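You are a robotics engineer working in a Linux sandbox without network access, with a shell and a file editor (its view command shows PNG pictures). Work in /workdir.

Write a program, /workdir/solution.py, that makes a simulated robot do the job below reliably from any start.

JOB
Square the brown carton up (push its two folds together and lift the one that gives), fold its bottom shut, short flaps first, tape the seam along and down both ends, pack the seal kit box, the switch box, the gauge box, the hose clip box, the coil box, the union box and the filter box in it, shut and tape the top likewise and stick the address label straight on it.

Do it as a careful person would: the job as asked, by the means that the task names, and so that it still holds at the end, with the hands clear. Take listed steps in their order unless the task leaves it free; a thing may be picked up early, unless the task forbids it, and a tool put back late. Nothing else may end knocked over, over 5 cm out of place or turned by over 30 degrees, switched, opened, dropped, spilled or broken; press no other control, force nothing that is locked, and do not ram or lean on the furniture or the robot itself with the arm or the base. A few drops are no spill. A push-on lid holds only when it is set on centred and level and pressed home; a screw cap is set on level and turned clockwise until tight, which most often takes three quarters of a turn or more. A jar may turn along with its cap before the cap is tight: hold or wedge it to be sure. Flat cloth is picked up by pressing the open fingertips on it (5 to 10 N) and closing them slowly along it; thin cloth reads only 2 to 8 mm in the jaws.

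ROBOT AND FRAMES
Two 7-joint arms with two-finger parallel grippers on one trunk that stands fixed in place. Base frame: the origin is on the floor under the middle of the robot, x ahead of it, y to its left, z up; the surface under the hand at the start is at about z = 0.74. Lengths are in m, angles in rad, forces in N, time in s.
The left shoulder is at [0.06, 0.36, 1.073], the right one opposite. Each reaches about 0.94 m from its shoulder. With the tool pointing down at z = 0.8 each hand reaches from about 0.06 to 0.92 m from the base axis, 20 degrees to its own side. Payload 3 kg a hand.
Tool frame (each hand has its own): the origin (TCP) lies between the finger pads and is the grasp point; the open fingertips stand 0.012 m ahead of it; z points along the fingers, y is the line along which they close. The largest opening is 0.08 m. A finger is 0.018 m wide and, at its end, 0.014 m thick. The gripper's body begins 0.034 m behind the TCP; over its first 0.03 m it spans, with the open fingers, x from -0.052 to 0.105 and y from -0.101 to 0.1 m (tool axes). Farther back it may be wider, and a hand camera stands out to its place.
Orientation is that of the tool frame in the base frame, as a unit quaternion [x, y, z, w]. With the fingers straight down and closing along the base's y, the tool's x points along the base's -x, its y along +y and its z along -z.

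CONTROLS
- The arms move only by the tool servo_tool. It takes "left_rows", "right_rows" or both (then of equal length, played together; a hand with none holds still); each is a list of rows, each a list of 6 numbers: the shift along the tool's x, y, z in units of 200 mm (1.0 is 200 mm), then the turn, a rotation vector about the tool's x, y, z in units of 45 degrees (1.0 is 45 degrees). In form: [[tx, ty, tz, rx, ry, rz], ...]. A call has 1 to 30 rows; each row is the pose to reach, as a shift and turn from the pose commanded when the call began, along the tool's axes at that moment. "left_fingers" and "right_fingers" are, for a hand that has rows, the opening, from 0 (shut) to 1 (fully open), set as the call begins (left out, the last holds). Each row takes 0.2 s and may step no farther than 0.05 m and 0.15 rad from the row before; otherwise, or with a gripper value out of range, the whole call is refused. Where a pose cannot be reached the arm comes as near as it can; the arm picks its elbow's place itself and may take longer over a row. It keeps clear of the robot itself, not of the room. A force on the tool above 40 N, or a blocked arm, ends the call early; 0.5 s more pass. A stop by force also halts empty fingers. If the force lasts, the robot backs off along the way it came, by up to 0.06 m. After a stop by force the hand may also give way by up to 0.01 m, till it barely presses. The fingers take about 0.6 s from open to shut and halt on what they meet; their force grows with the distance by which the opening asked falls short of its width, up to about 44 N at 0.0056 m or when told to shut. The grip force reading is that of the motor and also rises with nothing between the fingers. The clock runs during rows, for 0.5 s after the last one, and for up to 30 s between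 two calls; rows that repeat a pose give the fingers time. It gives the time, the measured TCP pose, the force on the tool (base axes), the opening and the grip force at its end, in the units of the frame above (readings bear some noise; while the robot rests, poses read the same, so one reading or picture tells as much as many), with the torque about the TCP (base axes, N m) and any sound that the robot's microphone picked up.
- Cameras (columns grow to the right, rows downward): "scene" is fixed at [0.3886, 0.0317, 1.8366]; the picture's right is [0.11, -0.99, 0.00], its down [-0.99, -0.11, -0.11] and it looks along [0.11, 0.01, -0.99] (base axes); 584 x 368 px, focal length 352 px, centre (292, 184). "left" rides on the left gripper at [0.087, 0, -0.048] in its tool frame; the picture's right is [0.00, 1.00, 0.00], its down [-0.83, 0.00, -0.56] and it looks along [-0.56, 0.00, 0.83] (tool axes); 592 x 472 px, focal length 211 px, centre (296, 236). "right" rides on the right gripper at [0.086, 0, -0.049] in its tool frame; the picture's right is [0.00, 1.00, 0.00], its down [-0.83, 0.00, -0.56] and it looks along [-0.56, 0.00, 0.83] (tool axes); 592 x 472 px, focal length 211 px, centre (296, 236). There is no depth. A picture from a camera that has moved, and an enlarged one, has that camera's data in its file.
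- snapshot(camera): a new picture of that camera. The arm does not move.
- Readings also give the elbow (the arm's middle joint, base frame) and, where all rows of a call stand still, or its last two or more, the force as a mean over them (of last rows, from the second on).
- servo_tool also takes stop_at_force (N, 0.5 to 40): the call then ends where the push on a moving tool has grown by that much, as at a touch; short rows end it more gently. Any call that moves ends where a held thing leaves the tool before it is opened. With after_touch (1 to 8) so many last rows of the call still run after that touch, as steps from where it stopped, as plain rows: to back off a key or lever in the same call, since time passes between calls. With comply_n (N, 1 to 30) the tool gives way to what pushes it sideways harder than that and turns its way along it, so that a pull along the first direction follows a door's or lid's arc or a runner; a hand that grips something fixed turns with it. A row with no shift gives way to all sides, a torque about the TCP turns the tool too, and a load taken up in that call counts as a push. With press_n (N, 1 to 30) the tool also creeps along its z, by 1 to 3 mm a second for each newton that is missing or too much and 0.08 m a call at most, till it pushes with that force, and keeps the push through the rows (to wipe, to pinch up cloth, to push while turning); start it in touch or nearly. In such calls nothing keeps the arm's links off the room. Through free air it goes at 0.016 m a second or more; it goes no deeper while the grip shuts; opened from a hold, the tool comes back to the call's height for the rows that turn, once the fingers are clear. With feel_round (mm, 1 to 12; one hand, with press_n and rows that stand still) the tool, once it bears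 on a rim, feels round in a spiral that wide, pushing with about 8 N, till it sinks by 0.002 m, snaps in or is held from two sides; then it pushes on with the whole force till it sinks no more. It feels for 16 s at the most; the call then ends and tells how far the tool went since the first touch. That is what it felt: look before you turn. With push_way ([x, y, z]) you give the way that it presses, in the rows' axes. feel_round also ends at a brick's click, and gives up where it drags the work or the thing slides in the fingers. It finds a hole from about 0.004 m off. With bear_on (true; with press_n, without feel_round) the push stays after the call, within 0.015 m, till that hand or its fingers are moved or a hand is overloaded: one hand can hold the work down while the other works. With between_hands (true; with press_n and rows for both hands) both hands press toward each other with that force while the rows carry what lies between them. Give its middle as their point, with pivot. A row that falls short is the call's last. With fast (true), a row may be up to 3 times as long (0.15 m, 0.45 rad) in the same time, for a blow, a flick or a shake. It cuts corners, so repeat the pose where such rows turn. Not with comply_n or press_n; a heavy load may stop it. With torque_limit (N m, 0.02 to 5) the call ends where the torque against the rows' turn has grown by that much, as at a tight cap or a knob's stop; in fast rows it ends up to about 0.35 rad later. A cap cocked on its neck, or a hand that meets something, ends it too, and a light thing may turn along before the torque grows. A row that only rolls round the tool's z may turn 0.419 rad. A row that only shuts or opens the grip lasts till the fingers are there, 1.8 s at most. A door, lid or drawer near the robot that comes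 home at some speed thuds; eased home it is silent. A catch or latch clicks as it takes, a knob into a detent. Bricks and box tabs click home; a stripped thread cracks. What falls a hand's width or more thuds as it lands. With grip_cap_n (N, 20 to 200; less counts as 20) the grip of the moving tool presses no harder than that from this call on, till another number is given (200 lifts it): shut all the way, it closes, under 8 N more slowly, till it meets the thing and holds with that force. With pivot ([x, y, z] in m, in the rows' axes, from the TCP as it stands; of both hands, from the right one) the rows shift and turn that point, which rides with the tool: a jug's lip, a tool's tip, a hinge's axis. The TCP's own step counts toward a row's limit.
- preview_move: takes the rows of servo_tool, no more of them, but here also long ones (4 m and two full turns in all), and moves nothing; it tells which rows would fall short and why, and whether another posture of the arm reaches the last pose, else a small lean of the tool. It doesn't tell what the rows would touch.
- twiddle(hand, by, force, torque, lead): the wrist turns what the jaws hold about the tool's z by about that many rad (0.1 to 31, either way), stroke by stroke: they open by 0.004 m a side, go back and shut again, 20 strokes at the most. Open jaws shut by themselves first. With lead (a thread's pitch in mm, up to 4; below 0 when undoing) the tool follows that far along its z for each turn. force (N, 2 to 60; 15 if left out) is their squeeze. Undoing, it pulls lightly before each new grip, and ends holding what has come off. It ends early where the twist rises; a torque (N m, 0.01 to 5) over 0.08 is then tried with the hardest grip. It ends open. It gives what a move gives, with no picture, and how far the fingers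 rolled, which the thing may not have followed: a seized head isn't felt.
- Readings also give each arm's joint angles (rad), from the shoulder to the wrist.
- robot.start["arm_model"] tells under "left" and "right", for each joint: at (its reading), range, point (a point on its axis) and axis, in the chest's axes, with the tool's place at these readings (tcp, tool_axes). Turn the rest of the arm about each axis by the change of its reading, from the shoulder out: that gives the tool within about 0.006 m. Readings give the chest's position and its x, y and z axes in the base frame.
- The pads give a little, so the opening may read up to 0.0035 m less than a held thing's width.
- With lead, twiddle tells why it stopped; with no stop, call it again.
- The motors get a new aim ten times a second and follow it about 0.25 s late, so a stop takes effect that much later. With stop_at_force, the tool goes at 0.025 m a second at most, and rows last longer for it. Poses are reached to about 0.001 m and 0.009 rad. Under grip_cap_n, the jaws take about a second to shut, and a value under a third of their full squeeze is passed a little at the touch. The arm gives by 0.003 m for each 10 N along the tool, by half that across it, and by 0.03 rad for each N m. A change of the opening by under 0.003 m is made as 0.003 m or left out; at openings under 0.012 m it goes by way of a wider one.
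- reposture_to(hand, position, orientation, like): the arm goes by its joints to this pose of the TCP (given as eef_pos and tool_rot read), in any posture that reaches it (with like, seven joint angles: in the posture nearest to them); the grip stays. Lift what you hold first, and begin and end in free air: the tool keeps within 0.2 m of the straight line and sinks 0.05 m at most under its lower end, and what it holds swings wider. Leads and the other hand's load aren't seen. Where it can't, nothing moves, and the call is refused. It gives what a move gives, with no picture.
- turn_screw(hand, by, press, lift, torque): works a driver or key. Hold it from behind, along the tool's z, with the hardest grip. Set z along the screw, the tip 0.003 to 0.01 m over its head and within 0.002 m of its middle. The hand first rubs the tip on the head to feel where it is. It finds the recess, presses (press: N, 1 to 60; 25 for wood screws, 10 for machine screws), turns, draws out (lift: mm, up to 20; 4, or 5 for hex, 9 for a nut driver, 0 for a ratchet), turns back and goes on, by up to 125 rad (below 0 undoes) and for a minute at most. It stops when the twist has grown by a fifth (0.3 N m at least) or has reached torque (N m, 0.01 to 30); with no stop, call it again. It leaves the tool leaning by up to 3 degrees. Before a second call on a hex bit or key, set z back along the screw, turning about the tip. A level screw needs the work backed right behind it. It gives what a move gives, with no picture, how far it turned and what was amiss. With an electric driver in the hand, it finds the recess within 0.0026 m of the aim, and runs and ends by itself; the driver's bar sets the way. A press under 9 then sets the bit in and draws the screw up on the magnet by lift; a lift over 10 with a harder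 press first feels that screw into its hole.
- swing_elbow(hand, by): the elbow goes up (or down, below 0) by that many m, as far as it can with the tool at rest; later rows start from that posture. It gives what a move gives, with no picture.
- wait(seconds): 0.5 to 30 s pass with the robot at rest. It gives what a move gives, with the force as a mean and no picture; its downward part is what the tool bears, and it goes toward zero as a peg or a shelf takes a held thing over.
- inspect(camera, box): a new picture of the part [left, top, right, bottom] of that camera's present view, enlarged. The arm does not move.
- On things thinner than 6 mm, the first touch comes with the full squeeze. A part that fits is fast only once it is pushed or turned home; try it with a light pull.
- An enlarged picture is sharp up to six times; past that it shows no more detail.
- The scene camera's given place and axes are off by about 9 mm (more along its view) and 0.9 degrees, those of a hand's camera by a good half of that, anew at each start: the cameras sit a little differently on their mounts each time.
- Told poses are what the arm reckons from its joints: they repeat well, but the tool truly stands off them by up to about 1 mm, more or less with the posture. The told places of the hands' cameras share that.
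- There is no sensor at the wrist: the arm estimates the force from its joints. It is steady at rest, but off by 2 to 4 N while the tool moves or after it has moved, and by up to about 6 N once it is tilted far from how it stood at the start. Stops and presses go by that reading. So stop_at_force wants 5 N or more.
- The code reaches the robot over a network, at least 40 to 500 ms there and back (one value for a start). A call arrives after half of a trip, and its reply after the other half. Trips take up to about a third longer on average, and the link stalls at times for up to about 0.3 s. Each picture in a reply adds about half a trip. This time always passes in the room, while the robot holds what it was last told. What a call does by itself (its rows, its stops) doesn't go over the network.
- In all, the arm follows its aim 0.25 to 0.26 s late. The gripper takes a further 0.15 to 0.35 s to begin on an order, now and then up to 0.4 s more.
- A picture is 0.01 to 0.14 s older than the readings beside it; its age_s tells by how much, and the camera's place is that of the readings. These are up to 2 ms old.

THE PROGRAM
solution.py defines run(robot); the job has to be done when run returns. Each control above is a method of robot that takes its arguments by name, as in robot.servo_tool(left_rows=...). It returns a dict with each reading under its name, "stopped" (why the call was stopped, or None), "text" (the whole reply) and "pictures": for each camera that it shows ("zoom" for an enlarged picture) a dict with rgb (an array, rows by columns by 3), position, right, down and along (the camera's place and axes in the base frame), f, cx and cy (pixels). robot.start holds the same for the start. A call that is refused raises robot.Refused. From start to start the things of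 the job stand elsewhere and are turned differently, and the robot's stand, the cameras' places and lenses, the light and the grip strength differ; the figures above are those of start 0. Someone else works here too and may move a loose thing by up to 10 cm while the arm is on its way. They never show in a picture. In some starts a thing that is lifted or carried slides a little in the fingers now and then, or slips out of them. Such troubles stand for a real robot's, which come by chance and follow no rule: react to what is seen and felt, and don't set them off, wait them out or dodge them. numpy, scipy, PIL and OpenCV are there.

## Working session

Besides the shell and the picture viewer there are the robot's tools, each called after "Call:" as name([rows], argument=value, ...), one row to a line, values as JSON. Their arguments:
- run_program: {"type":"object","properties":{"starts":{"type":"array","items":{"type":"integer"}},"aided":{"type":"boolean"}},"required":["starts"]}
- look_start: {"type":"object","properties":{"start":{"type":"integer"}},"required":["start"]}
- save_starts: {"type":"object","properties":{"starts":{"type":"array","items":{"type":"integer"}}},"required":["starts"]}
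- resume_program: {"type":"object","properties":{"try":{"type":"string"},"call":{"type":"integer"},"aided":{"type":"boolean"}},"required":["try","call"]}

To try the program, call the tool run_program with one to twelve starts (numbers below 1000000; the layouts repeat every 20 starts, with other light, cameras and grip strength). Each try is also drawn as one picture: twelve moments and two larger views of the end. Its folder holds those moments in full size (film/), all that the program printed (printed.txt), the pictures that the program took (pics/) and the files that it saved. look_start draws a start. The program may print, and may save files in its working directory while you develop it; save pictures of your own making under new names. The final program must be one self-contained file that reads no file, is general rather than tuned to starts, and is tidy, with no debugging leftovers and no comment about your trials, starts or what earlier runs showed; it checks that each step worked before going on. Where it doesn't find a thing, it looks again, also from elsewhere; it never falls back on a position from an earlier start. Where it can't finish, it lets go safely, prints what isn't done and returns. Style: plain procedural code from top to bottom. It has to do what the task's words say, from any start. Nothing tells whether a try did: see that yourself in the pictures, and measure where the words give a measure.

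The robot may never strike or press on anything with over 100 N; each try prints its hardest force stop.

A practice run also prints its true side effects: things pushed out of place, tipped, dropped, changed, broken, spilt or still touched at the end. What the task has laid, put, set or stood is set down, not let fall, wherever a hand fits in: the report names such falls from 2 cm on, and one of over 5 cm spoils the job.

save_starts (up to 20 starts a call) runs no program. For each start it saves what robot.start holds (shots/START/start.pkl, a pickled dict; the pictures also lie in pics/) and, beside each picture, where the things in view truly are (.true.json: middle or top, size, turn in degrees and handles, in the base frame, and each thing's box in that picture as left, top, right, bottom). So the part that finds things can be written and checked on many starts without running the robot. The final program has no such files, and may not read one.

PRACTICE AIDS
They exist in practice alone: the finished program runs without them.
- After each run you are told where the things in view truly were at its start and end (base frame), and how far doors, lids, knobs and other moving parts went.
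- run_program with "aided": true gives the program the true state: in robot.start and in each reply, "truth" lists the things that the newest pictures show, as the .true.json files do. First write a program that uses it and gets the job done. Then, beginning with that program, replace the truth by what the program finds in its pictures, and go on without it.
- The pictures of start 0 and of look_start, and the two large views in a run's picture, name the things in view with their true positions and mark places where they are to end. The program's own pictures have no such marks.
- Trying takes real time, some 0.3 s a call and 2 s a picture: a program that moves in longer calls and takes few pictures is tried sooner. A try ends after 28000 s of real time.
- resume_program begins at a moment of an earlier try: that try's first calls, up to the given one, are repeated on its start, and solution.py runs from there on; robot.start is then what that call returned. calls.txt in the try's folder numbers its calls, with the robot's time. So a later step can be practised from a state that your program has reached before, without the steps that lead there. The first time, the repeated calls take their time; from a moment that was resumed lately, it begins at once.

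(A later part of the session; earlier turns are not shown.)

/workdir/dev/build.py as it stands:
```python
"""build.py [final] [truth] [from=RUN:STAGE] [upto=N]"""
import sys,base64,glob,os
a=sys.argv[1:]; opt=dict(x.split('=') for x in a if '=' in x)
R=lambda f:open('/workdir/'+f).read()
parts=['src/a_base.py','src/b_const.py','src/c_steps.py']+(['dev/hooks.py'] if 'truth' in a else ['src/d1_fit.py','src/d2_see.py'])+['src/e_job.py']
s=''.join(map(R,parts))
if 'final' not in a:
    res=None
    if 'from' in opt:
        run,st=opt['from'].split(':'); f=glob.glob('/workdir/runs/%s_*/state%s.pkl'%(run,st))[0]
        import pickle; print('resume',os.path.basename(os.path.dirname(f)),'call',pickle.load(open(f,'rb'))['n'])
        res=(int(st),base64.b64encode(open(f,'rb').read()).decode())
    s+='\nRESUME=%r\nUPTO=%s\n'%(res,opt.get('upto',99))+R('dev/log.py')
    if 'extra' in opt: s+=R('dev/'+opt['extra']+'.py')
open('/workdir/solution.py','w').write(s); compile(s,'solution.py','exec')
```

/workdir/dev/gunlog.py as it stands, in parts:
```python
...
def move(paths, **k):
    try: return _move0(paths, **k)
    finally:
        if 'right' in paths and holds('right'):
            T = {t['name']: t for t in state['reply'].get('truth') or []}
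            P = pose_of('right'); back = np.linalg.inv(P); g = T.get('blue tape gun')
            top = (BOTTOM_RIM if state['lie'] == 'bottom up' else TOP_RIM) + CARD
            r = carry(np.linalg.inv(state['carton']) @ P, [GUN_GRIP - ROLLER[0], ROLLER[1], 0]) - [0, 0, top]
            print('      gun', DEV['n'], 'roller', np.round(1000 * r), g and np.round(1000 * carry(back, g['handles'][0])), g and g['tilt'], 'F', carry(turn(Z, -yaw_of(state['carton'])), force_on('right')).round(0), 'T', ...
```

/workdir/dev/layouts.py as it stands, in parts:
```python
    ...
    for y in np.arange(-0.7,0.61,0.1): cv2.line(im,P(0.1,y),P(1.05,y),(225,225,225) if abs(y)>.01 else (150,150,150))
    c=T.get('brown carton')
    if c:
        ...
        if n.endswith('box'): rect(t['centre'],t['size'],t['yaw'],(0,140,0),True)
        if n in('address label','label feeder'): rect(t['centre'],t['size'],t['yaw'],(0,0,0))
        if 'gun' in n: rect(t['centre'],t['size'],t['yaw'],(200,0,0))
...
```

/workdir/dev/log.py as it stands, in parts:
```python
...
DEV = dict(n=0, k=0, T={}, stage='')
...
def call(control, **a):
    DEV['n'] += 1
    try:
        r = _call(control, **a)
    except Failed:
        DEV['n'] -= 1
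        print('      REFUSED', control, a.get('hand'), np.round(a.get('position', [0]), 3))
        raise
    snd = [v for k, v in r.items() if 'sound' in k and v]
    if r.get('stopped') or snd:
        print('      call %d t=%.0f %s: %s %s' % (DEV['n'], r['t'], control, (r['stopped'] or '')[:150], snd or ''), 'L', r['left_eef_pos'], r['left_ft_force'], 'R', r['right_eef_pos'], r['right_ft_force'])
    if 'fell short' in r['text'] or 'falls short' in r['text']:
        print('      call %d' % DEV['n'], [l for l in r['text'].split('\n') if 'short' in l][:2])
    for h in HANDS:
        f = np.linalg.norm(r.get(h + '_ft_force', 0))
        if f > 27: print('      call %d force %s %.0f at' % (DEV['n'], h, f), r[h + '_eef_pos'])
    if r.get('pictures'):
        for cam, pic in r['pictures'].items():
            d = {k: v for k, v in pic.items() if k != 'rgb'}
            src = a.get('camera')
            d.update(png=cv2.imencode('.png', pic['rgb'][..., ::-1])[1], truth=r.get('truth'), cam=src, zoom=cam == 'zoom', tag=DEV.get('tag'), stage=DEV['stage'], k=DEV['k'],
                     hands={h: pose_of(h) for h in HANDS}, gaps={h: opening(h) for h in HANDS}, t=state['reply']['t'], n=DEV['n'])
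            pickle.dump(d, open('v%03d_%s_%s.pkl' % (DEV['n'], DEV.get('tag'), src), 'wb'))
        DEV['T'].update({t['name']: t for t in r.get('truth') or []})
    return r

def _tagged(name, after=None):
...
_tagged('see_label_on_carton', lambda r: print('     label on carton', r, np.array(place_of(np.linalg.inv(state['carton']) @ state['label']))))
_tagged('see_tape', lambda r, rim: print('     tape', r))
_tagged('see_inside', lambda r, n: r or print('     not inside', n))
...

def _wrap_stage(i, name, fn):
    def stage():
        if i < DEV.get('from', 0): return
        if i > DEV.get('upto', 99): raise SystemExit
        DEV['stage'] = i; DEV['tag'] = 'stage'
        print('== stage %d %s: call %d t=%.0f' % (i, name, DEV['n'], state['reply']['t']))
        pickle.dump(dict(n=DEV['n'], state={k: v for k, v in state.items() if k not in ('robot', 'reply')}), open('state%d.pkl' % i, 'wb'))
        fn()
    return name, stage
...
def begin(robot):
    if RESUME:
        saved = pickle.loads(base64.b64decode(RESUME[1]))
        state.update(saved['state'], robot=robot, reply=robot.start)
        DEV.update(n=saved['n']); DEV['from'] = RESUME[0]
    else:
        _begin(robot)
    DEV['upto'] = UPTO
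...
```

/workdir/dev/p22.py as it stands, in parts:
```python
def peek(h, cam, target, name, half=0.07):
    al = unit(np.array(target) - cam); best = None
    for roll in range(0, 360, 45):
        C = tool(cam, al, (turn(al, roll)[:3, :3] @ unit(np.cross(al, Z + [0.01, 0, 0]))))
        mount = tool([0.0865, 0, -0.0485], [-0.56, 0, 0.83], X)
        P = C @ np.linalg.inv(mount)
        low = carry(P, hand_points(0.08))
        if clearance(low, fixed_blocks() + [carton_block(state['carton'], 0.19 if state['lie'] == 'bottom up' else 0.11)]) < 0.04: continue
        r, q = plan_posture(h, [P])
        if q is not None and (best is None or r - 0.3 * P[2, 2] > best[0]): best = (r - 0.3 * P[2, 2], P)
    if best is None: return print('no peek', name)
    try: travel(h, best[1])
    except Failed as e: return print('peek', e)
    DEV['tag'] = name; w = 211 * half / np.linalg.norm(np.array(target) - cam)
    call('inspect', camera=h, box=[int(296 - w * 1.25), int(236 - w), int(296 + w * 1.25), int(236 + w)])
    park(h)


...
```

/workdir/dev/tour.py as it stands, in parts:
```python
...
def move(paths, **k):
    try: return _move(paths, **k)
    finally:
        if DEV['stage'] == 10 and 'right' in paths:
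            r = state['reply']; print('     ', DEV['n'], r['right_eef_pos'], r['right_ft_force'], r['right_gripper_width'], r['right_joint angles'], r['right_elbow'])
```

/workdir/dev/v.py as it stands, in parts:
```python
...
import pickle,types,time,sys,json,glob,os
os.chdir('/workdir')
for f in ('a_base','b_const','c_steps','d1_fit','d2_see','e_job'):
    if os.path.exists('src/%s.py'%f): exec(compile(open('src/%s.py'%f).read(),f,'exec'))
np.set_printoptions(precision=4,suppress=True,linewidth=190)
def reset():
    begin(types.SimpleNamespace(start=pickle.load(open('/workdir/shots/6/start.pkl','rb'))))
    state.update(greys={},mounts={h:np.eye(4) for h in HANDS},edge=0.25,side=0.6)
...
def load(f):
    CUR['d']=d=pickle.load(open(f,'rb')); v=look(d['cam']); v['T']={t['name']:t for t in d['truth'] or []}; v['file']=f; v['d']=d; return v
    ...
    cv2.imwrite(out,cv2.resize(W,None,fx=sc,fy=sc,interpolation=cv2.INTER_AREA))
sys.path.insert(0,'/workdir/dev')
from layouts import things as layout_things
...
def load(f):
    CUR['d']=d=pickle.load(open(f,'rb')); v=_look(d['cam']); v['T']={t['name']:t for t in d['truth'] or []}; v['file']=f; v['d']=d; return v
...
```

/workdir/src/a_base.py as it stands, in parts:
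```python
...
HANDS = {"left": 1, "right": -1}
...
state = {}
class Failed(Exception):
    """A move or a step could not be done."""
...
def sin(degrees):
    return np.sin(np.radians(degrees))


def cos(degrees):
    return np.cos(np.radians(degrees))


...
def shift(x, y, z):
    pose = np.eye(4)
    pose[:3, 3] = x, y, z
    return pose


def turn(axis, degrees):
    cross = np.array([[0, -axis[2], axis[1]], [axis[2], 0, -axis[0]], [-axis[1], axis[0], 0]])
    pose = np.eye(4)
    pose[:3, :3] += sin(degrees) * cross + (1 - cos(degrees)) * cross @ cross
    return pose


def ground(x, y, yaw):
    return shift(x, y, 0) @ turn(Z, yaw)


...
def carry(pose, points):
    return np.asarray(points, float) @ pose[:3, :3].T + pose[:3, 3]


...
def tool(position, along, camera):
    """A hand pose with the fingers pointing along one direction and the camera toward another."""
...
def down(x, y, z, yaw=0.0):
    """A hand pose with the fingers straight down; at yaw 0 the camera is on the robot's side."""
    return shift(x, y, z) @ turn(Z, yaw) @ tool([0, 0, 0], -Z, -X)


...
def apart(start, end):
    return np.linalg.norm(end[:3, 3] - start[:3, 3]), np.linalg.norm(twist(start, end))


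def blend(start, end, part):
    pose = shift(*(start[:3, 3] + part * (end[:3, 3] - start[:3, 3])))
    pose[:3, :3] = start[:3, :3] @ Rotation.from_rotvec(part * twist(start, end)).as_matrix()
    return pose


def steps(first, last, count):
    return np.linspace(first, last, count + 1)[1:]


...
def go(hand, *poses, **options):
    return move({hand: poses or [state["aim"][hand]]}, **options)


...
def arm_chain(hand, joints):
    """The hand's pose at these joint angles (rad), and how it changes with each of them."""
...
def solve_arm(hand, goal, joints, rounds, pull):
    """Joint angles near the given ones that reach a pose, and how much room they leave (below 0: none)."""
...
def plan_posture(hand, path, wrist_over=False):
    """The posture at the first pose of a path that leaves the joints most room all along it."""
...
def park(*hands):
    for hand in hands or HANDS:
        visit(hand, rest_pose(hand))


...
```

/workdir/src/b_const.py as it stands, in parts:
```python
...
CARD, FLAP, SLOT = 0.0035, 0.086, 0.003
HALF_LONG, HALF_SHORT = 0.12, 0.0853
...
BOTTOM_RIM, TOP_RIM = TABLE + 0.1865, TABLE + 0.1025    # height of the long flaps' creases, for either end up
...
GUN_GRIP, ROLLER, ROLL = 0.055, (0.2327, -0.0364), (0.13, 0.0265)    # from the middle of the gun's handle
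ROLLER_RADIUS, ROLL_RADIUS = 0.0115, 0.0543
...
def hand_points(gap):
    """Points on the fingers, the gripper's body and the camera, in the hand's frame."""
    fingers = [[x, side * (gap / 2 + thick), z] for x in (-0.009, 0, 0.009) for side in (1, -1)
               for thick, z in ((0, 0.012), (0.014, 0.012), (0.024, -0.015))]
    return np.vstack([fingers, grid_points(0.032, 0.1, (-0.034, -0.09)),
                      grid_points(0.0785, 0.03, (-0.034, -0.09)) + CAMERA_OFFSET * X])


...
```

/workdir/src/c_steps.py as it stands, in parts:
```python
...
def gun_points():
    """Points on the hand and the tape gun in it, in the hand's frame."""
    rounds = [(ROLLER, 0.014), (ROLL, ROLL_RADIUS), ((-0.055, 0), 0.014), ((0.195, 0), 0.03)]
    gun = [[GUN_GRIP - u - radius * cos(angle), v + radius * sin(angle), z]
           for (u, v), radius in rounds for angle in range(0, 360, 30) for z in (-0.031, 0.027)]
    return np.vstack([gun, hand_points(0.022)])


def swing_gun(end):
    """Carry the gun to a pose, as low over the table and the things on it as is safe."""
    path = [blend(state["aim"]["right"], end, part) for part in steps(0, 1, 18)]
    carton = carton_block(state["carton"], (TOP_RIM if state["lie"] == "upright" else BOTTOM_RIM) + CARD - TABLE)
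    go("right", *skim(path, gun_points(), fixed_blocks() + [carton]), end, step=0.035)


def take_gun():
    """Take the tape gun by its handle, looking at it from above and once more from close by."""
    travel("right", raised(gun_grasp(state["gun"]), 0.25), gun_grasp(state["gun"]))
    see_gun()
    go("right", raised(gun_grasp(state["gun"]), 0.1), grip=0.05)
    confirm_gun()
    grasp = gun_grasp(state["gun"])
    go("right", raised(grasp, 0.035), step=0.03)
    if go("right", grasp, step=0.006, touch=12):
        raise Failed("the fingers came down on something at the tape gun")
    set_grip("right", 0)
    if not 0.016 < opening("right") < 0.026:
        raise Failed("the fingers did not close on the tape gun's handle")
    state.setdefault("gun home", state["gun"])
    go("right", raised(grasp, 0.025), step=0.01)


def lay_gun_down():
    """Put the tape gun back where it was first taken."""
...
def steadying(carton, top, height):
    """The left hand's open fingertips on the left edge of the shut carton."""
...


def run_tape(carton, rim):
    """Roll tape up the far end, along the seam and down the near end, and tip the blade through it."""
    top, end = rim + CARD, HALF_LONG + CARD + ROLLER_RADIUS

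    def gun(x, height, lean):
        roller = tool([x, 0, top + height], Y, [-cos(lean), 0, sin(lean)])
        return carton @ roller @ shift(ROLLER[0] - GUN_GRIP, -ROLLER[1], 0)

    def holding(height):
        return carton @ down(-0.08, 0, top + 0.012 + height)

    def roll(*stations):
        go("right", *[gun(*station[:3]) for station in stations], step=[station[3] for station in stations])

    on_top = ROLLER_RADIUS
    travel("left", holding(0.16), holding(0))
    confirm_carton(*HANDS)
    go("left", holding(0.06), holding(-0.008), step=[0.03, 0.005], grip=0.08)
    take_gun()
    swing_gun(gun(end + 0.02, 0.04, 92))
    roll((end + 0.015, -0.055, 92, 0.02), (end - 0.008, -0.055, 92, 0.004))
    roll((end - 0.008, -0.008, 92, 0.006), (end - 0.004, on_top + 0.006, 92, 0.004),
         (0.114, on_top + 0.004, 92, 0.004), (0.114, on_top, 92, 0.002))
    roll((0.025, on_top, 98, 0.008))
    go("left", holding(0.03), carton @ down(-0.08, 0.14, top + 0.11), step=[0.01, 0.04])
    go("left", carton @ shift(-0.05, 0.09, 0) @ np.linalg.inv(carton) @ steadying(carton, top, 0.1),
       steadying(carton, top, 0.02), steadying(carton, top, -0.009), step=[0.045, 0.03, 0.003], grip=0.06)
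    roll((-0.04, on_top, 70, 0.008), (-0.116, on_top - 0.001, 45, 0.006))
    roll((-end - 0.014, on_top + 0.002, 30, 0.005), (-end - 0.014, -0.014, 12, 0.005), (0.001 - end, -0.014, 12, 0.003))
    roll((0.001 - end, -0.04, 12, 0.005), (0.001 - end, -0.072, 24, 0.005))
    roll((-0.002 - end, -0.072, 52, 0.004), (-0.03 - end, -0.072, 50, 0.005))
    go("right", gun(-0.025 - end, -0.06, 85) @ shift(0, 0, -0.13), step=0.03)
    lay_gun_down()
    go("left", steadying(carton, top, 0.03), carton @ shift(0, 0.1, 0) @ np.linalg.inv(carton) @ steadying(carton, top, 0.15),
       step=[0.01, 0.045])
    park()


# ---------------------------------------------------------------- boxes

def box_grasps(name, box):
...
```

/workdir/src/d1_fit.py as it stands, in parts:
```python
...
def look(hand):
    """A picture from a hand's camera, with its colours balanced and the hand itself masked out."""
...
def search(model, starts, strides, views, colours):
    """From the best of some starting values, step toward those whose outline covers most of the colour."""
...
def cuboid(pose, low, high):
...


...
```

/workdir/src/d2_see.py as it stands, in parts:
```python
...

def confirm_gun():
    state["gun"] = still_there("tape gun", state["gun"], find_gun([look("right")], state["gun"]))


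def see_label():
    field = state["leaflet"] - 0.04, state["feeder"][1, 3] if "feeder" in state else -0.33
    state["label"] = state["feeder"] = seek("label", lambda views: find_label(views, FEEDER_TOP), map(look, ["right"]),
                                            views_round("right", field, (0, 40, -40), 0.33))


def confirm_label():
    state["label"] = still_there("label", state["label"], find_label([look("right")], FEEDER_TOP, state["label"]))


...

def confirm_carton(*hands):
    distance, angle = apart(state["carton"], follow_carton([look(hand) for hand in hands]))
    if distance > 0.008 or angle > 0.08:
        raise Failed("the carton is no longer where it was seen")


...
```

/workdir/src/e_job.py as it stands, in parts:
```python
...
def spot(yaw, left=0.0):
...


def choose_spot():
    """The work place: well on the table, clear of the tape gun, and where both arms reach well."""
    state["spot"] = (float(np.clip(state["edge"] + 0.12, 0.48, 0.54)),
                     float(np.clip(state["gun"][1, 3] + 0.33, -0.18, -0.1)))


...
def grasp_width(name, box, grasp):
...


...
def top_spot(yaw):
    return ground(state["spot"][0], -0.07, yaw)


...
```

```bash
cd /workdir && python3 - <<'EOF'
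p='src/c_steps.py'; s=open(p).read()
old=s[s.index('def run_tape('):s.index('# ---------------------------------------------------------------- boxes')]
new='''def run_tape(carton, rim):
    """Roll tape up the far end, along the seam and down the near end, and tip the blade through it."""
    top, end = rim + CARD, HALF_LONG + CARD + ROLLER_RADIUS

    def gun(x, height, lean):
        """The hand's pose with the roller at x and a height over the top, and the handle leaning up from level."""
        roller = tool([x, 0, top + height], Y, [-cos(lean), 0, sin(lean)])
        return carton @ roller @ shift(ROLLER[0] - GUN_GRIP, -ROLLER[1], 0) @ turn(Y, -state["gun tilt"])

    def roll(*stations):
        go("right", *[gun(*station[:3]) for station in stations], step=[station[3] for station in stations])

    def feel(x, height, lean, way):
        """Bring the roller to the card, which is expected at a place, and tell how much farther on it is."""
        way, expected = np.array(way), gun(x, height, lean)
        roll((*((x, height) - 0.005 * way), lean, 0.003))
        for _ in range(2):
            if not go("right", gun(*((x, height) + 0.012 * way), lean), step=0.002, touch=6):
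                raise Failed("the roller does not meet the carton")
            farther = (pose_of("right") - expected)[:3, 3] @ carton[:3, [0, 2]] @ way
            if farther > -0.003:
                break
        return farther

    def holding(height):
        return carton @ down(-0.08, 0, top + 0.012 + height)

    def aside(pose, x, y):
        return carton @ shift(x, y, 0) @ np.linalg.inv(carton) @ pose

    travel("left", holding(0.16), holding(0))
    confirm_carton(*HANDS)
    go("left", holding(0.06), holding(-0.008), step=[0.03, 0.005], grip=0.08)
    take_gun()
    swing_gun(gun(end + 0.025, 0.04, 92))
    for height in (-0.055, -0.055):
        see_gun_tilt()
        roll((end + 0.012, height, 92, 0.02))
    roll((end - 0.013, -0.055, 92, 0.004), (end - 0.013, -0.008, 92, 0.006))
    roll((end - 0.004, ROLLER_RADIUS + 0.009, 92, 0.004), (0.114, ROLLER_RADIUS + 0.009, 92, 0.004))
    level = ROLLER_RADIUS - feel(0.114, ROLLER_RADIUS, 92, (0, -1))
    roll((0.114, level - 0.003, 92, 0.002), (0.025, level - 0.0035, 98, 0.008))
    go("left", holding(0.03), carton @ down(-0.08, 0.14, top + 0.11), step=[0.01, 0.04])
    go("left", aside(steadying(carton, top, 0.1), -0.05, 0.09), steadying(carton, top, 0.02),
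       steadying(carton, top, -0.009), step=[0.045, 0.03, 0.003], grip=0.06)
    see_gun_tilt()
    roll((0.025, level + 0.008, 98, 0.004))
    level = ROLLER_RADIUS - feel(0.025, ROLLER_RADIUS, 98, (0, -1))
    roll((0.025, level - 0.0035, 98, 0.002), (-0.04, level - 0.003, 70, 0.008), (-0.116, level - 0.005, 45, 0.006))
    roll((-end - 0.014, level + 0.002, 30, 0.005), (-end - 0.014, -0.014, 12, 0.005))
    wall = feel(-end, -0.014, 12, (1, 0)) - end
    roll((wall + 0.003, -0.014, 12, 0.002), (wall + 0.003, -0.04, 12, 0.005), (wall + 0.003, -0.072, 24, 0.005))
    roll((wall - 0.002, -0.072, 52, 0.004), (wall - 0.03, -0.072, 50, 0.005))
    go("right", aside(state["aim"]["right"], 0, -0.14), aside(gun(-0.025 - end, -0.06, 85), 0, -0.14), step=0.03)
    lay_gun_down()
    go("left", steadying(carton, top, 0.03), aside(steadying(carton, top, 0.15), 0, 0.1), step=[0.01, 0.045])
    park()


'''
s=s.replace(old,new)
s=s.replace('''    return np.vstack([gun, hand_points(0.022)])''','''    return np.vstack([carry(turn(Y, state["gun tilt"]), gun), hand_points(0.022)])''')
s=s.replace('''    state.setdefault("gun home", state["gun"])
''','''    state.setdefault("gun home", state["gun"])
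    state.update({"gun tilt": 0, "gun level": handle_tilt()})
''')
open(p,'w').write(s)
p='src/d2_see.py'; s=open(p).read()
s=s.replace('''def see_label():''','''def handle_tilt():
    """The angle of the held gun's handle about the line on which the jaws close, from how wide it looks."""
    def handle(values, view):
        held = pose_of("right") @ shift(0, values[0], 0) @ turn(Z, values[1]) @ turn(Y, values[2])
        return [cuboid(held, (0.02, -0.011, -0.012), (0.09, 0.011, 0))]

    return search(handle, [[0, 0, tilt] for tilt in range(-20, 21, 4)], (0.002, 2, 2), [look("right")], "blue")[2]


def see_gun_tilt():
    state["gun tilt"] = handle_tilt() - state["gun level"]
    if abs(state["gun tilt"]) > 15:
        raise Failed("the tape gun has slid too far in the fingers")


def see_label():''')
open(p,'w').write(s)
EOF
cat > dev/o.py <<'EOF'
"""kinematic dry run of the real sources with stubbed vision"""
import pickle,types,time,sys,json,glob,os
os.chdir('/workdir')
for f in ('a_base','b_const','c_steps','d1_fit','d2_see','e_job'): exec(compile(open('src/%s.py'%f).read(),f,'exec'))
sys.path.insert(0,'/workdir/dev')
from layouts import things as layout_things
np.set_printoptions(precision=2,suppress=True,linewidth=170)
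Q={}; LOW={}; GAP={}
def reset():
    begin(types.SimpleNamespace(start=pickle.load(open('/workdir/shots/6/start.pkl','rb'))))
    Q.update({h:np.array(state['reply'][h+'_joint angles']) for h in HANDS}); LOW.clear()
    state['aim']={h:arm_chain(h,Q[h])[0] for h in HANDS}
def pose_of(h): return state['aim'][h] if 'aim' in state else np.eye(4)
def note(h,r,tag):
    if r<LOW.get(h,(9,))[0]: LOW[h]=(round(float(r),2),tag,Q[h].copy())
def move(paths,step=0.045,grip=None,touch=None):
    for h,path in paths.items():
        for k,P in enumerate(path):
            a=state['aim'][h]; d,an=apart(a,P)
            if touch==6: P=blend(a,P,0.3)
            for part in steps(0,1,1+int(max(d/0.06,an/0.25))):
                Q[h],r=solve_arm(h,blend(a,P,part),Q[h],5,0.1); note(h,r,(sys._getframe(2).f_code.co_name,*np.round(P[:3,3],2).tolist()))
            state['aim'][h]=P
    return touch==6
def travel(h,*path,wrist_over=False):
    r,q=plan_posture(h,path,wrist_over)
    if q is None: print('  NO POSTURE',h,sys._getframe(1).f_code.co_name,path[0][:3,3]); return
    Q[h]=q; state['aim'][h]=path[0]
def call(*a,**k): pass
def opening(h): return GAP.get(h,0.022)
for _n in ('confirm_carton','see_gun','confirm_gun','see_gun_tilt','see_label','confirm_label'): globals()[_n]=lambda *a:None
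handle_tilt=lambda:0
def confirm_box(n): return state['boxes'][n]
_bg=best_grasp
def best_grasp(name,box,grasps,blocks):
    g=_bg(name,box,grasps,blocks)
    if g is not None: GAP['left']=grasp_width(name,box,g)
    return g
def rep(tag,least=9):
    if min([v[0] for v in LOW.values()]+[9])<least: print(tag,*['%s %s'%(h[0],v) for h,v in sorted(LOW.items()) if v[0]<least])
    LOW.clear()
def layout(k):
    reset(); T=layout_things(k); c=T['brown carton']; l=T['address label']
    return T
reset()
EOF
cat > /tmp/c.py <<'EOF'
exec(open('/workdir/dev/o.py').read())
for k in range(20):
    T=layout_things(k); g=T.get('blue tape gun'); l=T.get('address label'); c=T.get('brown carton')
    print(k,'gun',g and (g['handles'][0][:2],g['yaw']),'label',l and (l['centre'][:2],l['yaw']),'carton',c and (c['centre'][:2],c['yaw']),sum(n.endswith('box') for n in T))
EOF
python3 /tmp/c.py
```

```text
0 gun None label ([0.816, -0.339], -92.0) carton ([0.652, -0.065], -94.0) 7
1 gun None label ([0.707, -0.284], -75.0) carton ([0.503, -0.036], -105.0) 7
2 gun ([0.537, -0.628], 5.0) label ([0.84, -0.45], -90.0) carton ([0.61, -0.165], -90.0) 7
3 gun None label ([0.778, -0.44], -74.0) carton ([0.5, -0.174], -75.0) 7
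4 gun None label ([0.875, -0.305], -85.0) carton ([0.5, -0.016], -95.0) 7
5 gun None label ([0.69, -0.35], -90.0) carton ([0.46, -0.065], -90.0) 7
6 gun ([0.487, -0.478], 5.0) label ([0.79, -0.3], -90.0) carton ([0.56, -0.015], -90.0) 7
7 gun ([0.537, -0.428], 5.0) label ([0.84, -0.25], -90.0) carton ([0.61, 0.035], -90.0) 7
8 gun None label ([0.751, -0.283], -82.0) carton ([0.537, -0.027], -102.0) 7
9 gun None label ([0.821, -0.4], -115.0) carton ([0.557, -0.121], -101.0) 7
10 gun None label ([0.798, -0.362], -125.0) carton ([0.399, -0.126], -70.0) 7
11 gun None label ([0.737, -0.365], -82.0) carton ([0.37, -0.113], -87.0) 7
12 gun None label ([0.909, -0.309], -98.0) carton ([0.673, -0.098], -83.0) 7
13 gun None label ([0.69, -0.3], -90.0) carton ([0.492, -0.05], -104.0) 7
14 gun ([0.487, -0.428], 5.0) label ([0.914, -0.21], -103.0) carton ([0.553, 0.011], -91.0) 7
15 gun None label ([0.79, -0.4], -90.0) carton ([0.56, -0.115], -90.0) 7
16 gun None label ([0.745, -0.258], -104.0) carton ([0.52, -0.071], -90.0) 7
17 gun ([0.537, -0.428], 5.0) label ([0.84, -0.25], -90.0) carton ([0.61, 0.035], -90.0) 7
18 gun None label ([0.781, -0.317], -102.0) carton ([0.5, -0.057], -96.0) 7
19 gun None label ([0.79, -0.4], -90.0) carton ([0.56, -0.115], -90.0) 7
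```

```bash
cd /workdir && cat > /tmp/c.py <<'EOF'
exec(open('/workdir/dev/o.py').read())
for dx in (-0.1,0,0.05):
  for dy in (-0.15,0,0.05):
    reset(); state.update(edge=0.364+dx,side=0.59+dy,leaflet=0.824+dx,gun=ground(0.487+dx,-0.478+dy,5),feeder=ground(0.79+dx,-0.3+dy,0)); choose_spot()
    for lie,c,rim in (('bottom up',spot(30),BOTTOM_RIM),('upright',top_spot(30),TOP_RIM)):
        state.update(lie=lie,carton=c); park(); run_tape(c,rim); rep('%s %s %s'%(dx,dy,lie),0.25)
EOF
python3 /tmp/c.py
```

```text
-0.1 -0.15 bottom up r (0.23, ('roll', 0.21, -0.34, 0.99), array([-0.38, -0.07, -0.24,  2.81,  0.47,  1.93, -1.17]))
-0.1 -0.15 upright l (0.17, ('run_tape', 0.46, 0.0, 0.88), array([ 1.38, -0.09, -0.6 ,  2.71,  0.36,  0.14, -0.62])) r (0.14, ('roll', 0.23, -0.21, 0.98), array([-0.05, -0.11, -0.12,  2.89,  0.9 ,  1.78, -0.76]))
-0.1 0 bottom up r (0.17, ('roll', 0.21, -0.31, 0.99), array([-0.3 , -0.12, -0.23,  2.86,  0.55,  1.9 , -1.13]))
-0.1 0 upright l (0.17, ('run_tape', 0.46, 0.0, 0.88), array([ 1.38, -0.09, -0.6 ,  2.71,  0.36,  0.14, -0.62])) r (0.14, ('roll', 0.23, -0.21, 0.98), array([-0.05, -0.11, -0.12,  2.89,  0.9 ,  1.78, -0.76]))
-0.1 0.05 bottom up r (0.1, ('roll', 0.21, -0.26, 0.99), array([-0.18, -0.18, -0.2 ,  2.93,  0.71,  1.84, -1.09]))
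-0.1 0.05 upright l (0.17, ('run_tape', 0.46, 0.0, 0.88), array([ 1.38, -0.09, -0.6 ,  2.71,  0.36,  0.14, -0.62])) r (0.14, ('roll', 0.23, -0.21, 0.98), array([-0.05, -0.11, -0.13,  2.89,  0.9 ,  1.78, -0.76]))
0 -0.15 bottom up r (0.24, ('roll', 0.21, -0.34, 0.99), array([-0.37, -0.07, -0.23,  2.8 ,  0.48,  1.93, -1.16]))
0 -0.15 upright l (0.17, ('run_tape', 0.46, 0.0, 0.88), array([ 1.37, -0.08, -0.59,  2.7 ,  0.39,  0.15, -0.65])) r (0.15, ('roll', 0.21, -0.23, 0.9), array([-0.06,  0.04, -0.12,  2.88,  0.88,  1.72, -1.04]))
0 0 bottom up r (0.18, ('roll', 0.21, -0.31, 0.99), array([-0.3 , -0.11, -0.22,  2.85,  0.56,  1.9 , -1.13]))
0 0 upright l (0.17, ('run_tape', 0.46, 0.0, 0.88), array([ 1.37, -0.08, -0.59,  2.7 ,  0.39,  0.15, -0.65])) r (0.15, ('roll', 0.21, -0.23, 0.9), array([-0.06,  0.04, -0.12,  2.88,  0.88,  1.72, -1.04]))
0 0.05 bottom up r (0.11, ('roll', 0.21, -0.26, 0.99), array([-0.18, -0.17, -0.19,  2.92,  0.72,  1.85, -1.09]))
0 0.05 upright l (0.17, ('run_tape', 0.46, 0.0, 0.88), array([ 1.37, -0.08, -0.59,  2.7 ,  0.39,  0.15, -0.65])) r (0.15, ('roll', 0.21, -0.23, 0.9), array([-0.06,  0.04, -0.12,  2.88,  0.88,  1.72, -1.04]))
0.05 -0.15 upright l (0.24, ('run_tape', 0.51, 0.0, 0.88), array([ 1.1 ,  0.03, -0.37,  2.56,  0.6 ,  0.23, -0.89]))
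0.05 0 upright l (0.24, ('run_tape', 0.51, 0.0, 0.88), array([ 1.1 ,  0.03, -0.37,  2.56,  0.6 ,  0.23, -0.89]))
0.05 0.05 bottom up r (0.24, ('swing_gun', 0.69, -0.07, 1.17), array([0.05, 0.88, 0.17, 0.83, 1.11, 2.  , 1.2 ]))
0.05 0.05 upright l (0.24, ('run_tape', 0.51, 0.0, 0.88), array([ 1.1 ,  0.03, -0.37,  2.56,  0.6 ,  0.23, -0.89]))
```

```bash
cd /workdir && sed -i 's/np.clip(state\["edge"\] + 0.12, 0.48, 0.54)/np.clip(state["edge"] + 0.135, 0.48, 0.54)/' src/e_job.py && python3 - <<'EOF'
p='dev/log.py'; s=open(p).read()
s=s.replace("_tagged('see_tape',","_tagged('see_gun_tilt', lambda r: abs(state['gun tilt']) > 1.5 and print('     gun tilt %.1f' % state['gun tilt']))\n_tagged('see_tape',")
s=s.replace("def _wrap_stage(",'''_move1 = move
def move(paths, **k):
    try: return _move1(paths, **k)
    except Failed as e:
        if 'short' in str(e): print('      call', DEV['n'], 'ASTRAY', *[(h, pose_of(h)[:3, 3], paths[h][-1][:3, 3], state['reply'][h + '_joint angles']) for h in paths])
        raise

def _wrap_stage(''')
s=s.replace("(r['stopped'] or '')[:150]","(r['stopped'] or '')[:100]")
open(p,'w').write(s)
EOF
sed -i 's/, \*_true_frame(T))/, _true_frame(T)[0].get("front"), _true_frame(T)[1])/' dev/gunlog.py; python3 dev/build.py from=071:5 upto=5 extra=gunlog
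```

```text
resume 071_start6 call 100
```

Call:
resume_program(try="071_start6", call=100, aided=true)

```text
start 6: the program ran to its end; ended at 831 s after 296 calls; force stops 0; side effects: none; picture: runs/075_start6/film.png
truly, at the start (base frame, m): brown carton middle [0.56, -0.015, 0.742], turned -90.0 degrees; seal kit box middle [0.486, 0.382, 0.752], turned 154.0 degrees; brown carton inside top [0.515, -0.015, 0.828], turned -90.0 degrees; switch box middle [0.606, 0.164, 0.754], turned -69.0 degrees; gauge box middle [0.777, 0.327, 0.758], turned 170.0 degrees; hose clip box middle [0.631, 0.281, 0.755], turned 81.0 degrees; coil box middle [0.767, 0.029, 0.76], turned 60.0 degrees; union box middle [0.738, 0.112, 0.753], turned 97.0 degrees; filter box middle [0.439, 0.289, 0.759], turned 90.0 degrees; address label middle [0.79, -0.3, 0.815], turned -90.0 degrees; brown carton back top flap middle [0.654, -0.185, 0.752], turned to 0.0 degrees (shut 90.0, open 0.0); brown carton back wall middle [0.56, -0.185, 0.752], turned to 178.0 degrees (shut 90.0, open 0.0); brown carton back bottom flap middle [0.466, -0.185, 0.752], turned to 0.0 degrees (shut 90.0, open 0.0); label feeder middle [0.816, -0.3, 0.777], turned -90.0 degrees; blue tape gun middle [0.579, -0.453, 0.769], turned 5.0 degrees; brown carton front top flap middle [0.654, -0.015, 0.742], turned to 0.0 degrees (shut 90.0, open 0.0)
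truly, at the end (base frame, m): brown carton middle [0.457, -0.069, 0.876], turned -148.0 degrees; seal kit box middle [0.486, 0.382, 0.752], turned 154.0 degrees; brown carton inside top [0.502, -0.143, 0.921], turned -148.0 degrees; switch box middle [0.606, 0.164, 0.754], turned -69.0 degrees; gauge box middle [0.777, 0.327, 0.758], turned 170.0 degrees; hose clip box middle [0.631, 0.281, 0.755], turned 81.0 degrees; coil box middle [0.767, 0.029, 0.76], turned 60.0 degrees; union box middle [0.738, 0.112, 0.753], turned 97.0 degrees; filter box middle [0.439, 0.289, 0.759], turned 90.0 degrees; address label middle [0.79, -0.3, 0.815], turned -90.0 degrees; brown carton right bottom flap middle [0.434, -0.186, 0.923], turned to 89.8 degrees (shut 90.0, open 0.0); brown carton front bottom flap middle [0.479, -0.106, 0.927], turned to 89.9 degrees (shut 90.0, open 0.0); brown carton right wall middle [0.397, -0.208, 0.876], turned to 88.7 degrees (shut 90.0, open 0.0); brown carton back bottom flap middle [0.522, -0.182, 0.927], turned to 89.9 degrees (shut 90.0, open 0.0); brown carton left bottom flap middle [0.567, -0.102, 0.923], turned to 89.7 degrees (shut 90.0, open 0.0); brown carton back wall middle [0.545, -0.219, 0.876], turned to 91.3 degrees (shut 90.0, open 0.0)
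truly, parts that move: brown carton back top flap turns from 90 (shut) to 0 (open) degrees: 0 at the start, 0 to 1.5 on the way, 1.5 at the end; brown carton back wall turns from 90 (shut) to 0 (open) degrees: 178 at the start, 91.1 to 178 on the way, 91.3 at the end; brown carton back bottom flap turns from 90 (shut) to 0 (open) degrees: 0 at the start, 0 to 90.3 on the way, 89.9 at the end; brown carton front top flap turns from 90 (shut) to 0 (open) degrees: 0 at the start, -0.9 to 0.5 on the way, -0.4 at the end; brown carton front bottom flap turns from 90 (shut) to 0 (open) degrees: 51.4 at the start, 51.4 to 90.3 on the way, 89.9 at the end; brown carton right bottom flap turns from 90 (shut) to 0 (open) degrees: 90.1 at the start, 89.8 to 90.1 on the way, 89.8 at the end; brown carton right wall turns from 90 (shut) to 0 (open) degrees: 88.9 at the start, 88.7 to 88.9 on the way, 88.7 at the end; brown carton left bottom flap turns from 90 (shut) to 0 (open) degrees: 89 at the start, 89 to 90 on the way, 89.7 at the end
  0.15] L 12.3 [1.5, 87.6] 0.1
      gun 363 roller [114.   1.  16.] [57.  0. -2.] 90 F [-0. -1. -3.] T [-0.05 -0.08  0.16] L 12.2 [1.5, 87.6] 0.1
      call 364 t=760 servo_tool: stopped in row 5 (right hand): the force on the tool changed by as much as was asked; the commanded   L [0.4165, -0.1906, 0.9418] [0.0, -1.0, 1.3] R [0.6215, -0.071, 1.1184] [-0.1, -0.7, 0.8]
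      gun 364 roller [115.   1.  12.] [56. -0. -2.] 90 F [-0. -1.  1.] T [-0.18 -0.14  0.13] L 1.3 [2.0, 88.5] 0.1
      gun 365 roller [23.  2. 13.] [56. -0. -2.] 90 F [ 3.  0. 10.] T [ 0.12 -0.29  0.55] L 0.9 [2.0, 88.5] 0.1
      gun 369 roller [25. -0. 20.] [56.  0. -1.] 90 F [ 0. -2. -6.] T [-0.06  0.16 -0.1 ] L 6.2 [2.0, 88.5] 0.1
      gun 370 roller [25.  0. 16.] [56.  0. -2.] 90 F [-0. -0. -3.] T [-0.08 -0.12 -0.08] L 6.0 [2.0, 88.5] 0.1
      call 371 t=776 servo_tool: stopped in row 5 (right hand): the force on the tool changed by as much as was asked; the commanded   L [0.4659, -0.0767, 0.944] [0.2, 0.3, 2.0] R [0.5595, -0.1067, 1.1131] [-1.1, -0.1, -2.1]
      gun 371 roller [24. -0. 12.] [57.  1. -2.] 90 F [-1.  0. -2.] T [-0.07 -0.06 -0.  ] L 2.0 [2.0, 88.5] 0.1
      gun 373 roller [-114.    1.    8.] [56.  0. -2.] 90 F [-1. -1.  2.] T [ 0.06 -0.14 -0.28] L 1.8 [2.0, 88.5] 0.1
      gun 375 roller [-148.    1.  -15.] [ 53.   0. -11.] 91 F [ 1.  1. -3.] T [0.14 0.13 0.13] L 0.6 [1.9, 86.2] 0.1
      gun 376 roller [-140.    2.  -15.] [ 54.   1. -11.] 91 F [ 1.  1. -5.] T [0.01 0.13 0.21] L 0.8 [1.9, 86.2] 0.1
      gun 377 roller [-123.    1.  -15.] [ 54.   0. -11.] 91 F [-2.  3. -3.] T [ 0.08 -0.13  0.29] L 0.8 [15.3, 85.4] 2.1
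While trying to tape the bottom: the roller does not meet the carton.
      gun 378 roller [-123.    1.   15.] [ 54.   1. -10.] 91 F [-1.  1. -4.] T [ 0.06 -0.17  0.32] L 1.1 [15.3, 85.4] 2.1
      gun 379 roller [  34. -430. -138.] [ 54.   1. -11.] 8 F [-1.  1. -2.] T [ 0.32 -0.01 -0.04] L 0.9 [16.2, 84.9] 2.1
      gun 380 roller [  34. -430. -145.] [55.  1. -9.] 5 F [-1.  1.  1.] T [ 0.41 -0.4   0.02] L 1.7 [16.2, 84.9] 2.1
      gun 381 roller [  34. -430. -159.] [55.  0. -4.] 0 F [-0.  0.  7.] T [ 0.49 -0.18 -0.12] L 0.5 [16.2, 84.9] 2.1
    carton bottom up [ 0.501 -0.145 31.583] rack 88.8 [88. 87. 87. 90.] share 0.88 err [ 44.4 -76.4] -0.4
     tape False
Stopped: could not tape the bottom. Not done: taping the bottom, turning the carton over, packing the boxes, folding the top shut, taping the top, sticking the label on.
== end: call 396 t=831
```

```bash
cd /workdir && head -48 runs/075_start6/printed.txt | cut -c1-200 | sed 's/servo_tool: stopped in row/stop/; s/(right hand): the force on the tool changed by as much as was asked; the commanded//'; grep -n "While\|tape \|carton b" runs/075_start6/printed.txt | cut -c1-120
```

```text
== stage 5 taping the bottom: call 100 t=233
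     gun [ 0.488 -0.48   4.96 ] err [ 1.2 -3.3] -0.0
      gun 111 roller [  27. -416. -162.] [55.  0. -1.] 0 F [0. 2. 2.] T [ 0.34  0.15 -0.12] L 12.2 [1.6, 88.7] 0.4
      gun 113 roller [  26. -416. -137.] [55.  0. -2.] 0 F [ 2.  2. -4.] T [ 0.43  0.52 -0.05] L 11.5 [1.6, 88.7] 0.4
      gun 114 roller [160.   1.  41.] [55. -0. -1.] 90 F [-0.  3. -4.] T [-0.09 -0.21  0.1 ] L 11.3 [1.6, 88.7] 0.4
      gun 116 roller [145.   1. -54.] [55.  0. -1.] 90 F [-1.  1. -6.] T [-0.21  0.09  0.02] L 11.6 [1.6, 88.7] 0.4
      gun 118 roller [145.   1. -54.] [55.  0. -1.] 90 F [-1.  1. -6.] T [-0.19  0.1   0.02] L 11.5 [1.6, 88.7] 0.4
      gun 119 roller [128.  -0.  -8.] [55. -0. -1.] 90 F [ 6. -1. -4.] T [-0.2  -0.12 -1.08] L 12.1 [0.8, 89.3] 0.4
      gun 120 roller [113.   1.  21.] [54. -0. -1.] 90 F [-1.  0. -5.] T [-0.09 -0.    0.07] L 12.4 [1.6, 88.7] 0.4
      gun 121 roller [112.   1.  17.] [55.  0. -1.] 90 F [-1.  1. -3.] T [-0.17 -0.19  0.06] L 12.2 [1.6, 88.7] 0.4
      call 122 t=270 stop 5    L [0.4195, -0.1947, 0.9414] [-0.5, -1.0, 0.8] R [0.6208, -0.073, 
      gun 122 roller [112.   1.  14.] [54.  0. -1.] 90 F [-3.  0. -2.] T [-0.41 -0.21  0.12] L 0.8 [2.2, 89.6] 0.4
      gun 123 roller [24.  1. 14.] [55.  0. -1.] 90 F [2. 2. 6.] T [-0.   -0.06  0.41] L -0.3 [2.2, 89.6] 0.4
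      gun 127 roller [25.  1. 21.] [54. -0. -1.] 91 F [-0.  0. -6.] T [-0.12  0.06  0.08] L 6.2 [1.6, 88.7] 0.4
      gun 128 roller [25.  1. 16.] [54.  0. -1.] 91 F [ 0.  1. -3.] T [-0.06 -0.15  0.03] L 6.6 [1.6, 88.7] 0.4
      call 129 t=285 stop 4    L [0.4687, -0.0804, 0.944] [-0.1, 0.8, 1.4] R [0.5616, -0.1085, 1
      gun 129 roller [25.  1. 14.] [55. -0. -1.] 90 F [-0.  0. -1.] T [-0.11 -0.26  0.15] L 1.4 [1.6, 88.7] 0.4
      gun 131 roller [-114.   -1.    9.] [55.  1. -2.] 90 F [ 0. -1.  2.] T [ 0.05  0.05 -0.26] L -0.4 [2.5, 88.2] 0.4
      gun 133 roller [-149.    1.  -16.] [53.  1. -6.] 90 F [-1.  1. -2.] T [ 0.29 -0.17  0.22] L 1.6 [2.9, 86.9] 0.4
      gun 134 roller [-140.    0.  -15.] [54.  1. -5.] 90 F [-1.  1. -6.] T [-0.05 -0.23  0.18] L 1.6 [2.9, 86.9] 0.4
      gun 135 roller [-123.   -0.  -16.] [54.  1. -6.] 90 F [-2.  0. -4.] T [ 0.07 -0.32  0.28] L 1.5 [13.0, 84.4] 3.4
While trying to tape the bottom: the roller does not meet the carton.
      gun 136 roller [-123.   -0.   14.] [54.  1. -6.] 90 F [ 1. -0. -4.] T [ 0.05 -0.18  0.24] L 1.3 [13.0, 84.4] 3.4
      gun 137 roller [  27. -417. -136.] [54.  1. -6.] 4 F [-0.  3. -3.] T [ 0.49  0.2  -0.07] L 1.3 [13.9, 83.9] 3.4
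      gun 138 roller [  27. -416. -147.] [53.  0. -6.] 4 F [ 0.  2. -1.] T [ 0.35  0.27 -0.12] L 2.0 [13.9, 83.9] 3.4
      call 139 t=317 stop 5    L [0.4687, -0.0805, 0.944] [1.1, 1.0, 1.3] R [0.542, -0.4767, 0.7
      gun 139 roller [  26. -417. -159.] [54.  0. -3.] 0 F [ 2.  2. -1.] T [ 0.42  0.08 -0.2 ] L 1.3 [13.9, 83.9] 3.4
    carton bottom up [ 0.505 -0.148 33.77 ] rack 88.8 [90. 90. 89. 90.] share 0.84 err [ 47.3 -75. ] -0.2
     tape False
     gun [ 0.491 -0.483  4.813] err [ 1.9 -3.1] -0.2
      gun 165 roller [ -12. -415. -161.] [58.  1. -2.] 0 F [1. 1. 8.] T [ 0.1   0.55 -0.02] L 10.7 [2.7, 87.3] 0.2
      gun 167 roller [ -11. -416. -139.] [57.  0. -1.] 0 F [-2.  2. -3.] T [ 0.34 -0.02 -0.01] L 10.2 [2.7, 87.3] 0.2
      gun 168 roller [162.  -0.  42.] [58.  0. -6.] 95 F [ 1.  1. -2.] T [ 0.07 -0.38  0.06] L 10.1 [2.7, 87.3] 0.2
     gun tilt 5.0
      gun 170 roller [148. -16. -52.] [57.  0. -6.] 90 F [ 1.  0. -4.] T [ 0.01 -0.08  0.09] L 10.7 [2.7, 87.3] 0.2
     gun tilt 5.3
      gun 172 roller [148. -16. -52.] [57.  0. -6.] 90 F [ 1.  0. -4.] T [ 0.06 -0.08  0.1 ] L 10.6 [2.7, 87.3] 0.2
      gun 173 roller [130. -16.  -6.] [57.  0. -6.] 90 F [ 6.  1. -5.] T [-0.2  -0.08 -0.94] L 11.5 [1.9, 87.8] 0.2
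      gun 174 roller [114. -16.  22.] [57. -0. -6.] 90 F [-2. -0. -3.] T [-0.16 -0.09  0.04] L 10.6 [2.7, 87.3] 0.2
      gun 175 roller [114. -16.  18.] [58.  0. -6.] 90 F [-2.  0. -4.] T [-0.19 -0.12  0.03] L 10.5 [2.7, 87.3] 0.2
      call 176 t=377 stop 6    L [0.4409, -0.1927, 0.9416] [0.5, 0.2, -1.7] R [0.6349, -0.0614, 
      gun 176 roller [114. -16.  11.] [58.  0. -6.] 90 F [-3.  1. -2.] T [-0.28 -0.11 -0.01] L -1.7 [2.7, 87.3] 0.2
      gun 177 roller [ 25. -17.  12.] [57.  0. -6.] 90 F [ 1. -0.  7.] T [-0.06 -0.01  0.37] L -2.6 [2.7, 87.3] 0.2
     gun tilt 5.2
      gun 181 roller [ 27. -17.  19.] [57.  0. -6.] 90 F [ 1.  1. -6.] T [0.08 0.08 0.  ] L 6.8 [2.7, 87.3] 0.2
      gun 182 roller [ 27. -17.  17.] [57.  0. -6.] 90 F [-0.  3. -6.] T [ 0.01  0.04 -0.05] L 7.3 [2.7, 87.3] 0.2
      call 183 t=392 stop 5    L [0.4822, -0.0751, 0.9441] [0.2, -1.1, 2.1] R [0.5766, -0.0999, 
      gun 183 roller [ 26. -17.  12.] [57. -0. -6.] 90 F [ 1.  2. -5.] T [0.16 0.08 0.  ] L 2.1 [2.7, 87.3] 0.2
22:While trying to tape the bottom: the roller does not meet the carton.
28:    carton bottom up [ 0.505 -0.148 33.77 ] rack 88.8 [90. 90. 89. 90.] share 0.84 err [ 47.3 -75. ] -0.2
29:     tape False
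53:While trying to tape the bottom: the roller does not meet the carton.
59:    carton bottom up [ 0.519 -0.144 36.261] rack 88.4 [90. 86. 89. 90.] share 0.87 err [ 49.7 -73.2] 0.3
60:     tape False
61:    carton bottom up [ 0.485 -0.15  29.957] rack 88.6 [89. 90. 88. 90.] share 0.87 err [ 42.9 -78.3] -0.0
82:While trying to tape the bottom: the roller does not meet the carton.
88:    carton bottom up [ 0.504 -0.149 33.095] rack 88.7 [89. 90. 89. 90.] share 0.85 err [ 46.8 -75.6] 0.1
89:     tape False
110:While trying to tape the bottom: the roller does not meet the carton.
116:    carton bottom up [ 0.518 -0.143 34.996] rack 88.4 [90. 85. 90. 90.] share 0.89 err [ 48.4 -74.1] -0.0
117:     tape False
118:    carton bottom up [ 0.485 -0.15  29.909] rack 88.4 [89. 82. 89. 90.] share 0.85 err [ 42.4 -77.7] -0.1
139:While trying to tape the bottom: the roller does not meet the carton.
144:    carton bottom up [ 0.501 -0.145 31.583] rack 88.8 [88. 87. 87. 90.] share 0.88 err [ 44.4 -76.4] -0.4
145:     tape False
146:Stopped: could not tape the bottom. Not done: taping the bottom, turning the carton over, packing the boxes, folding
```

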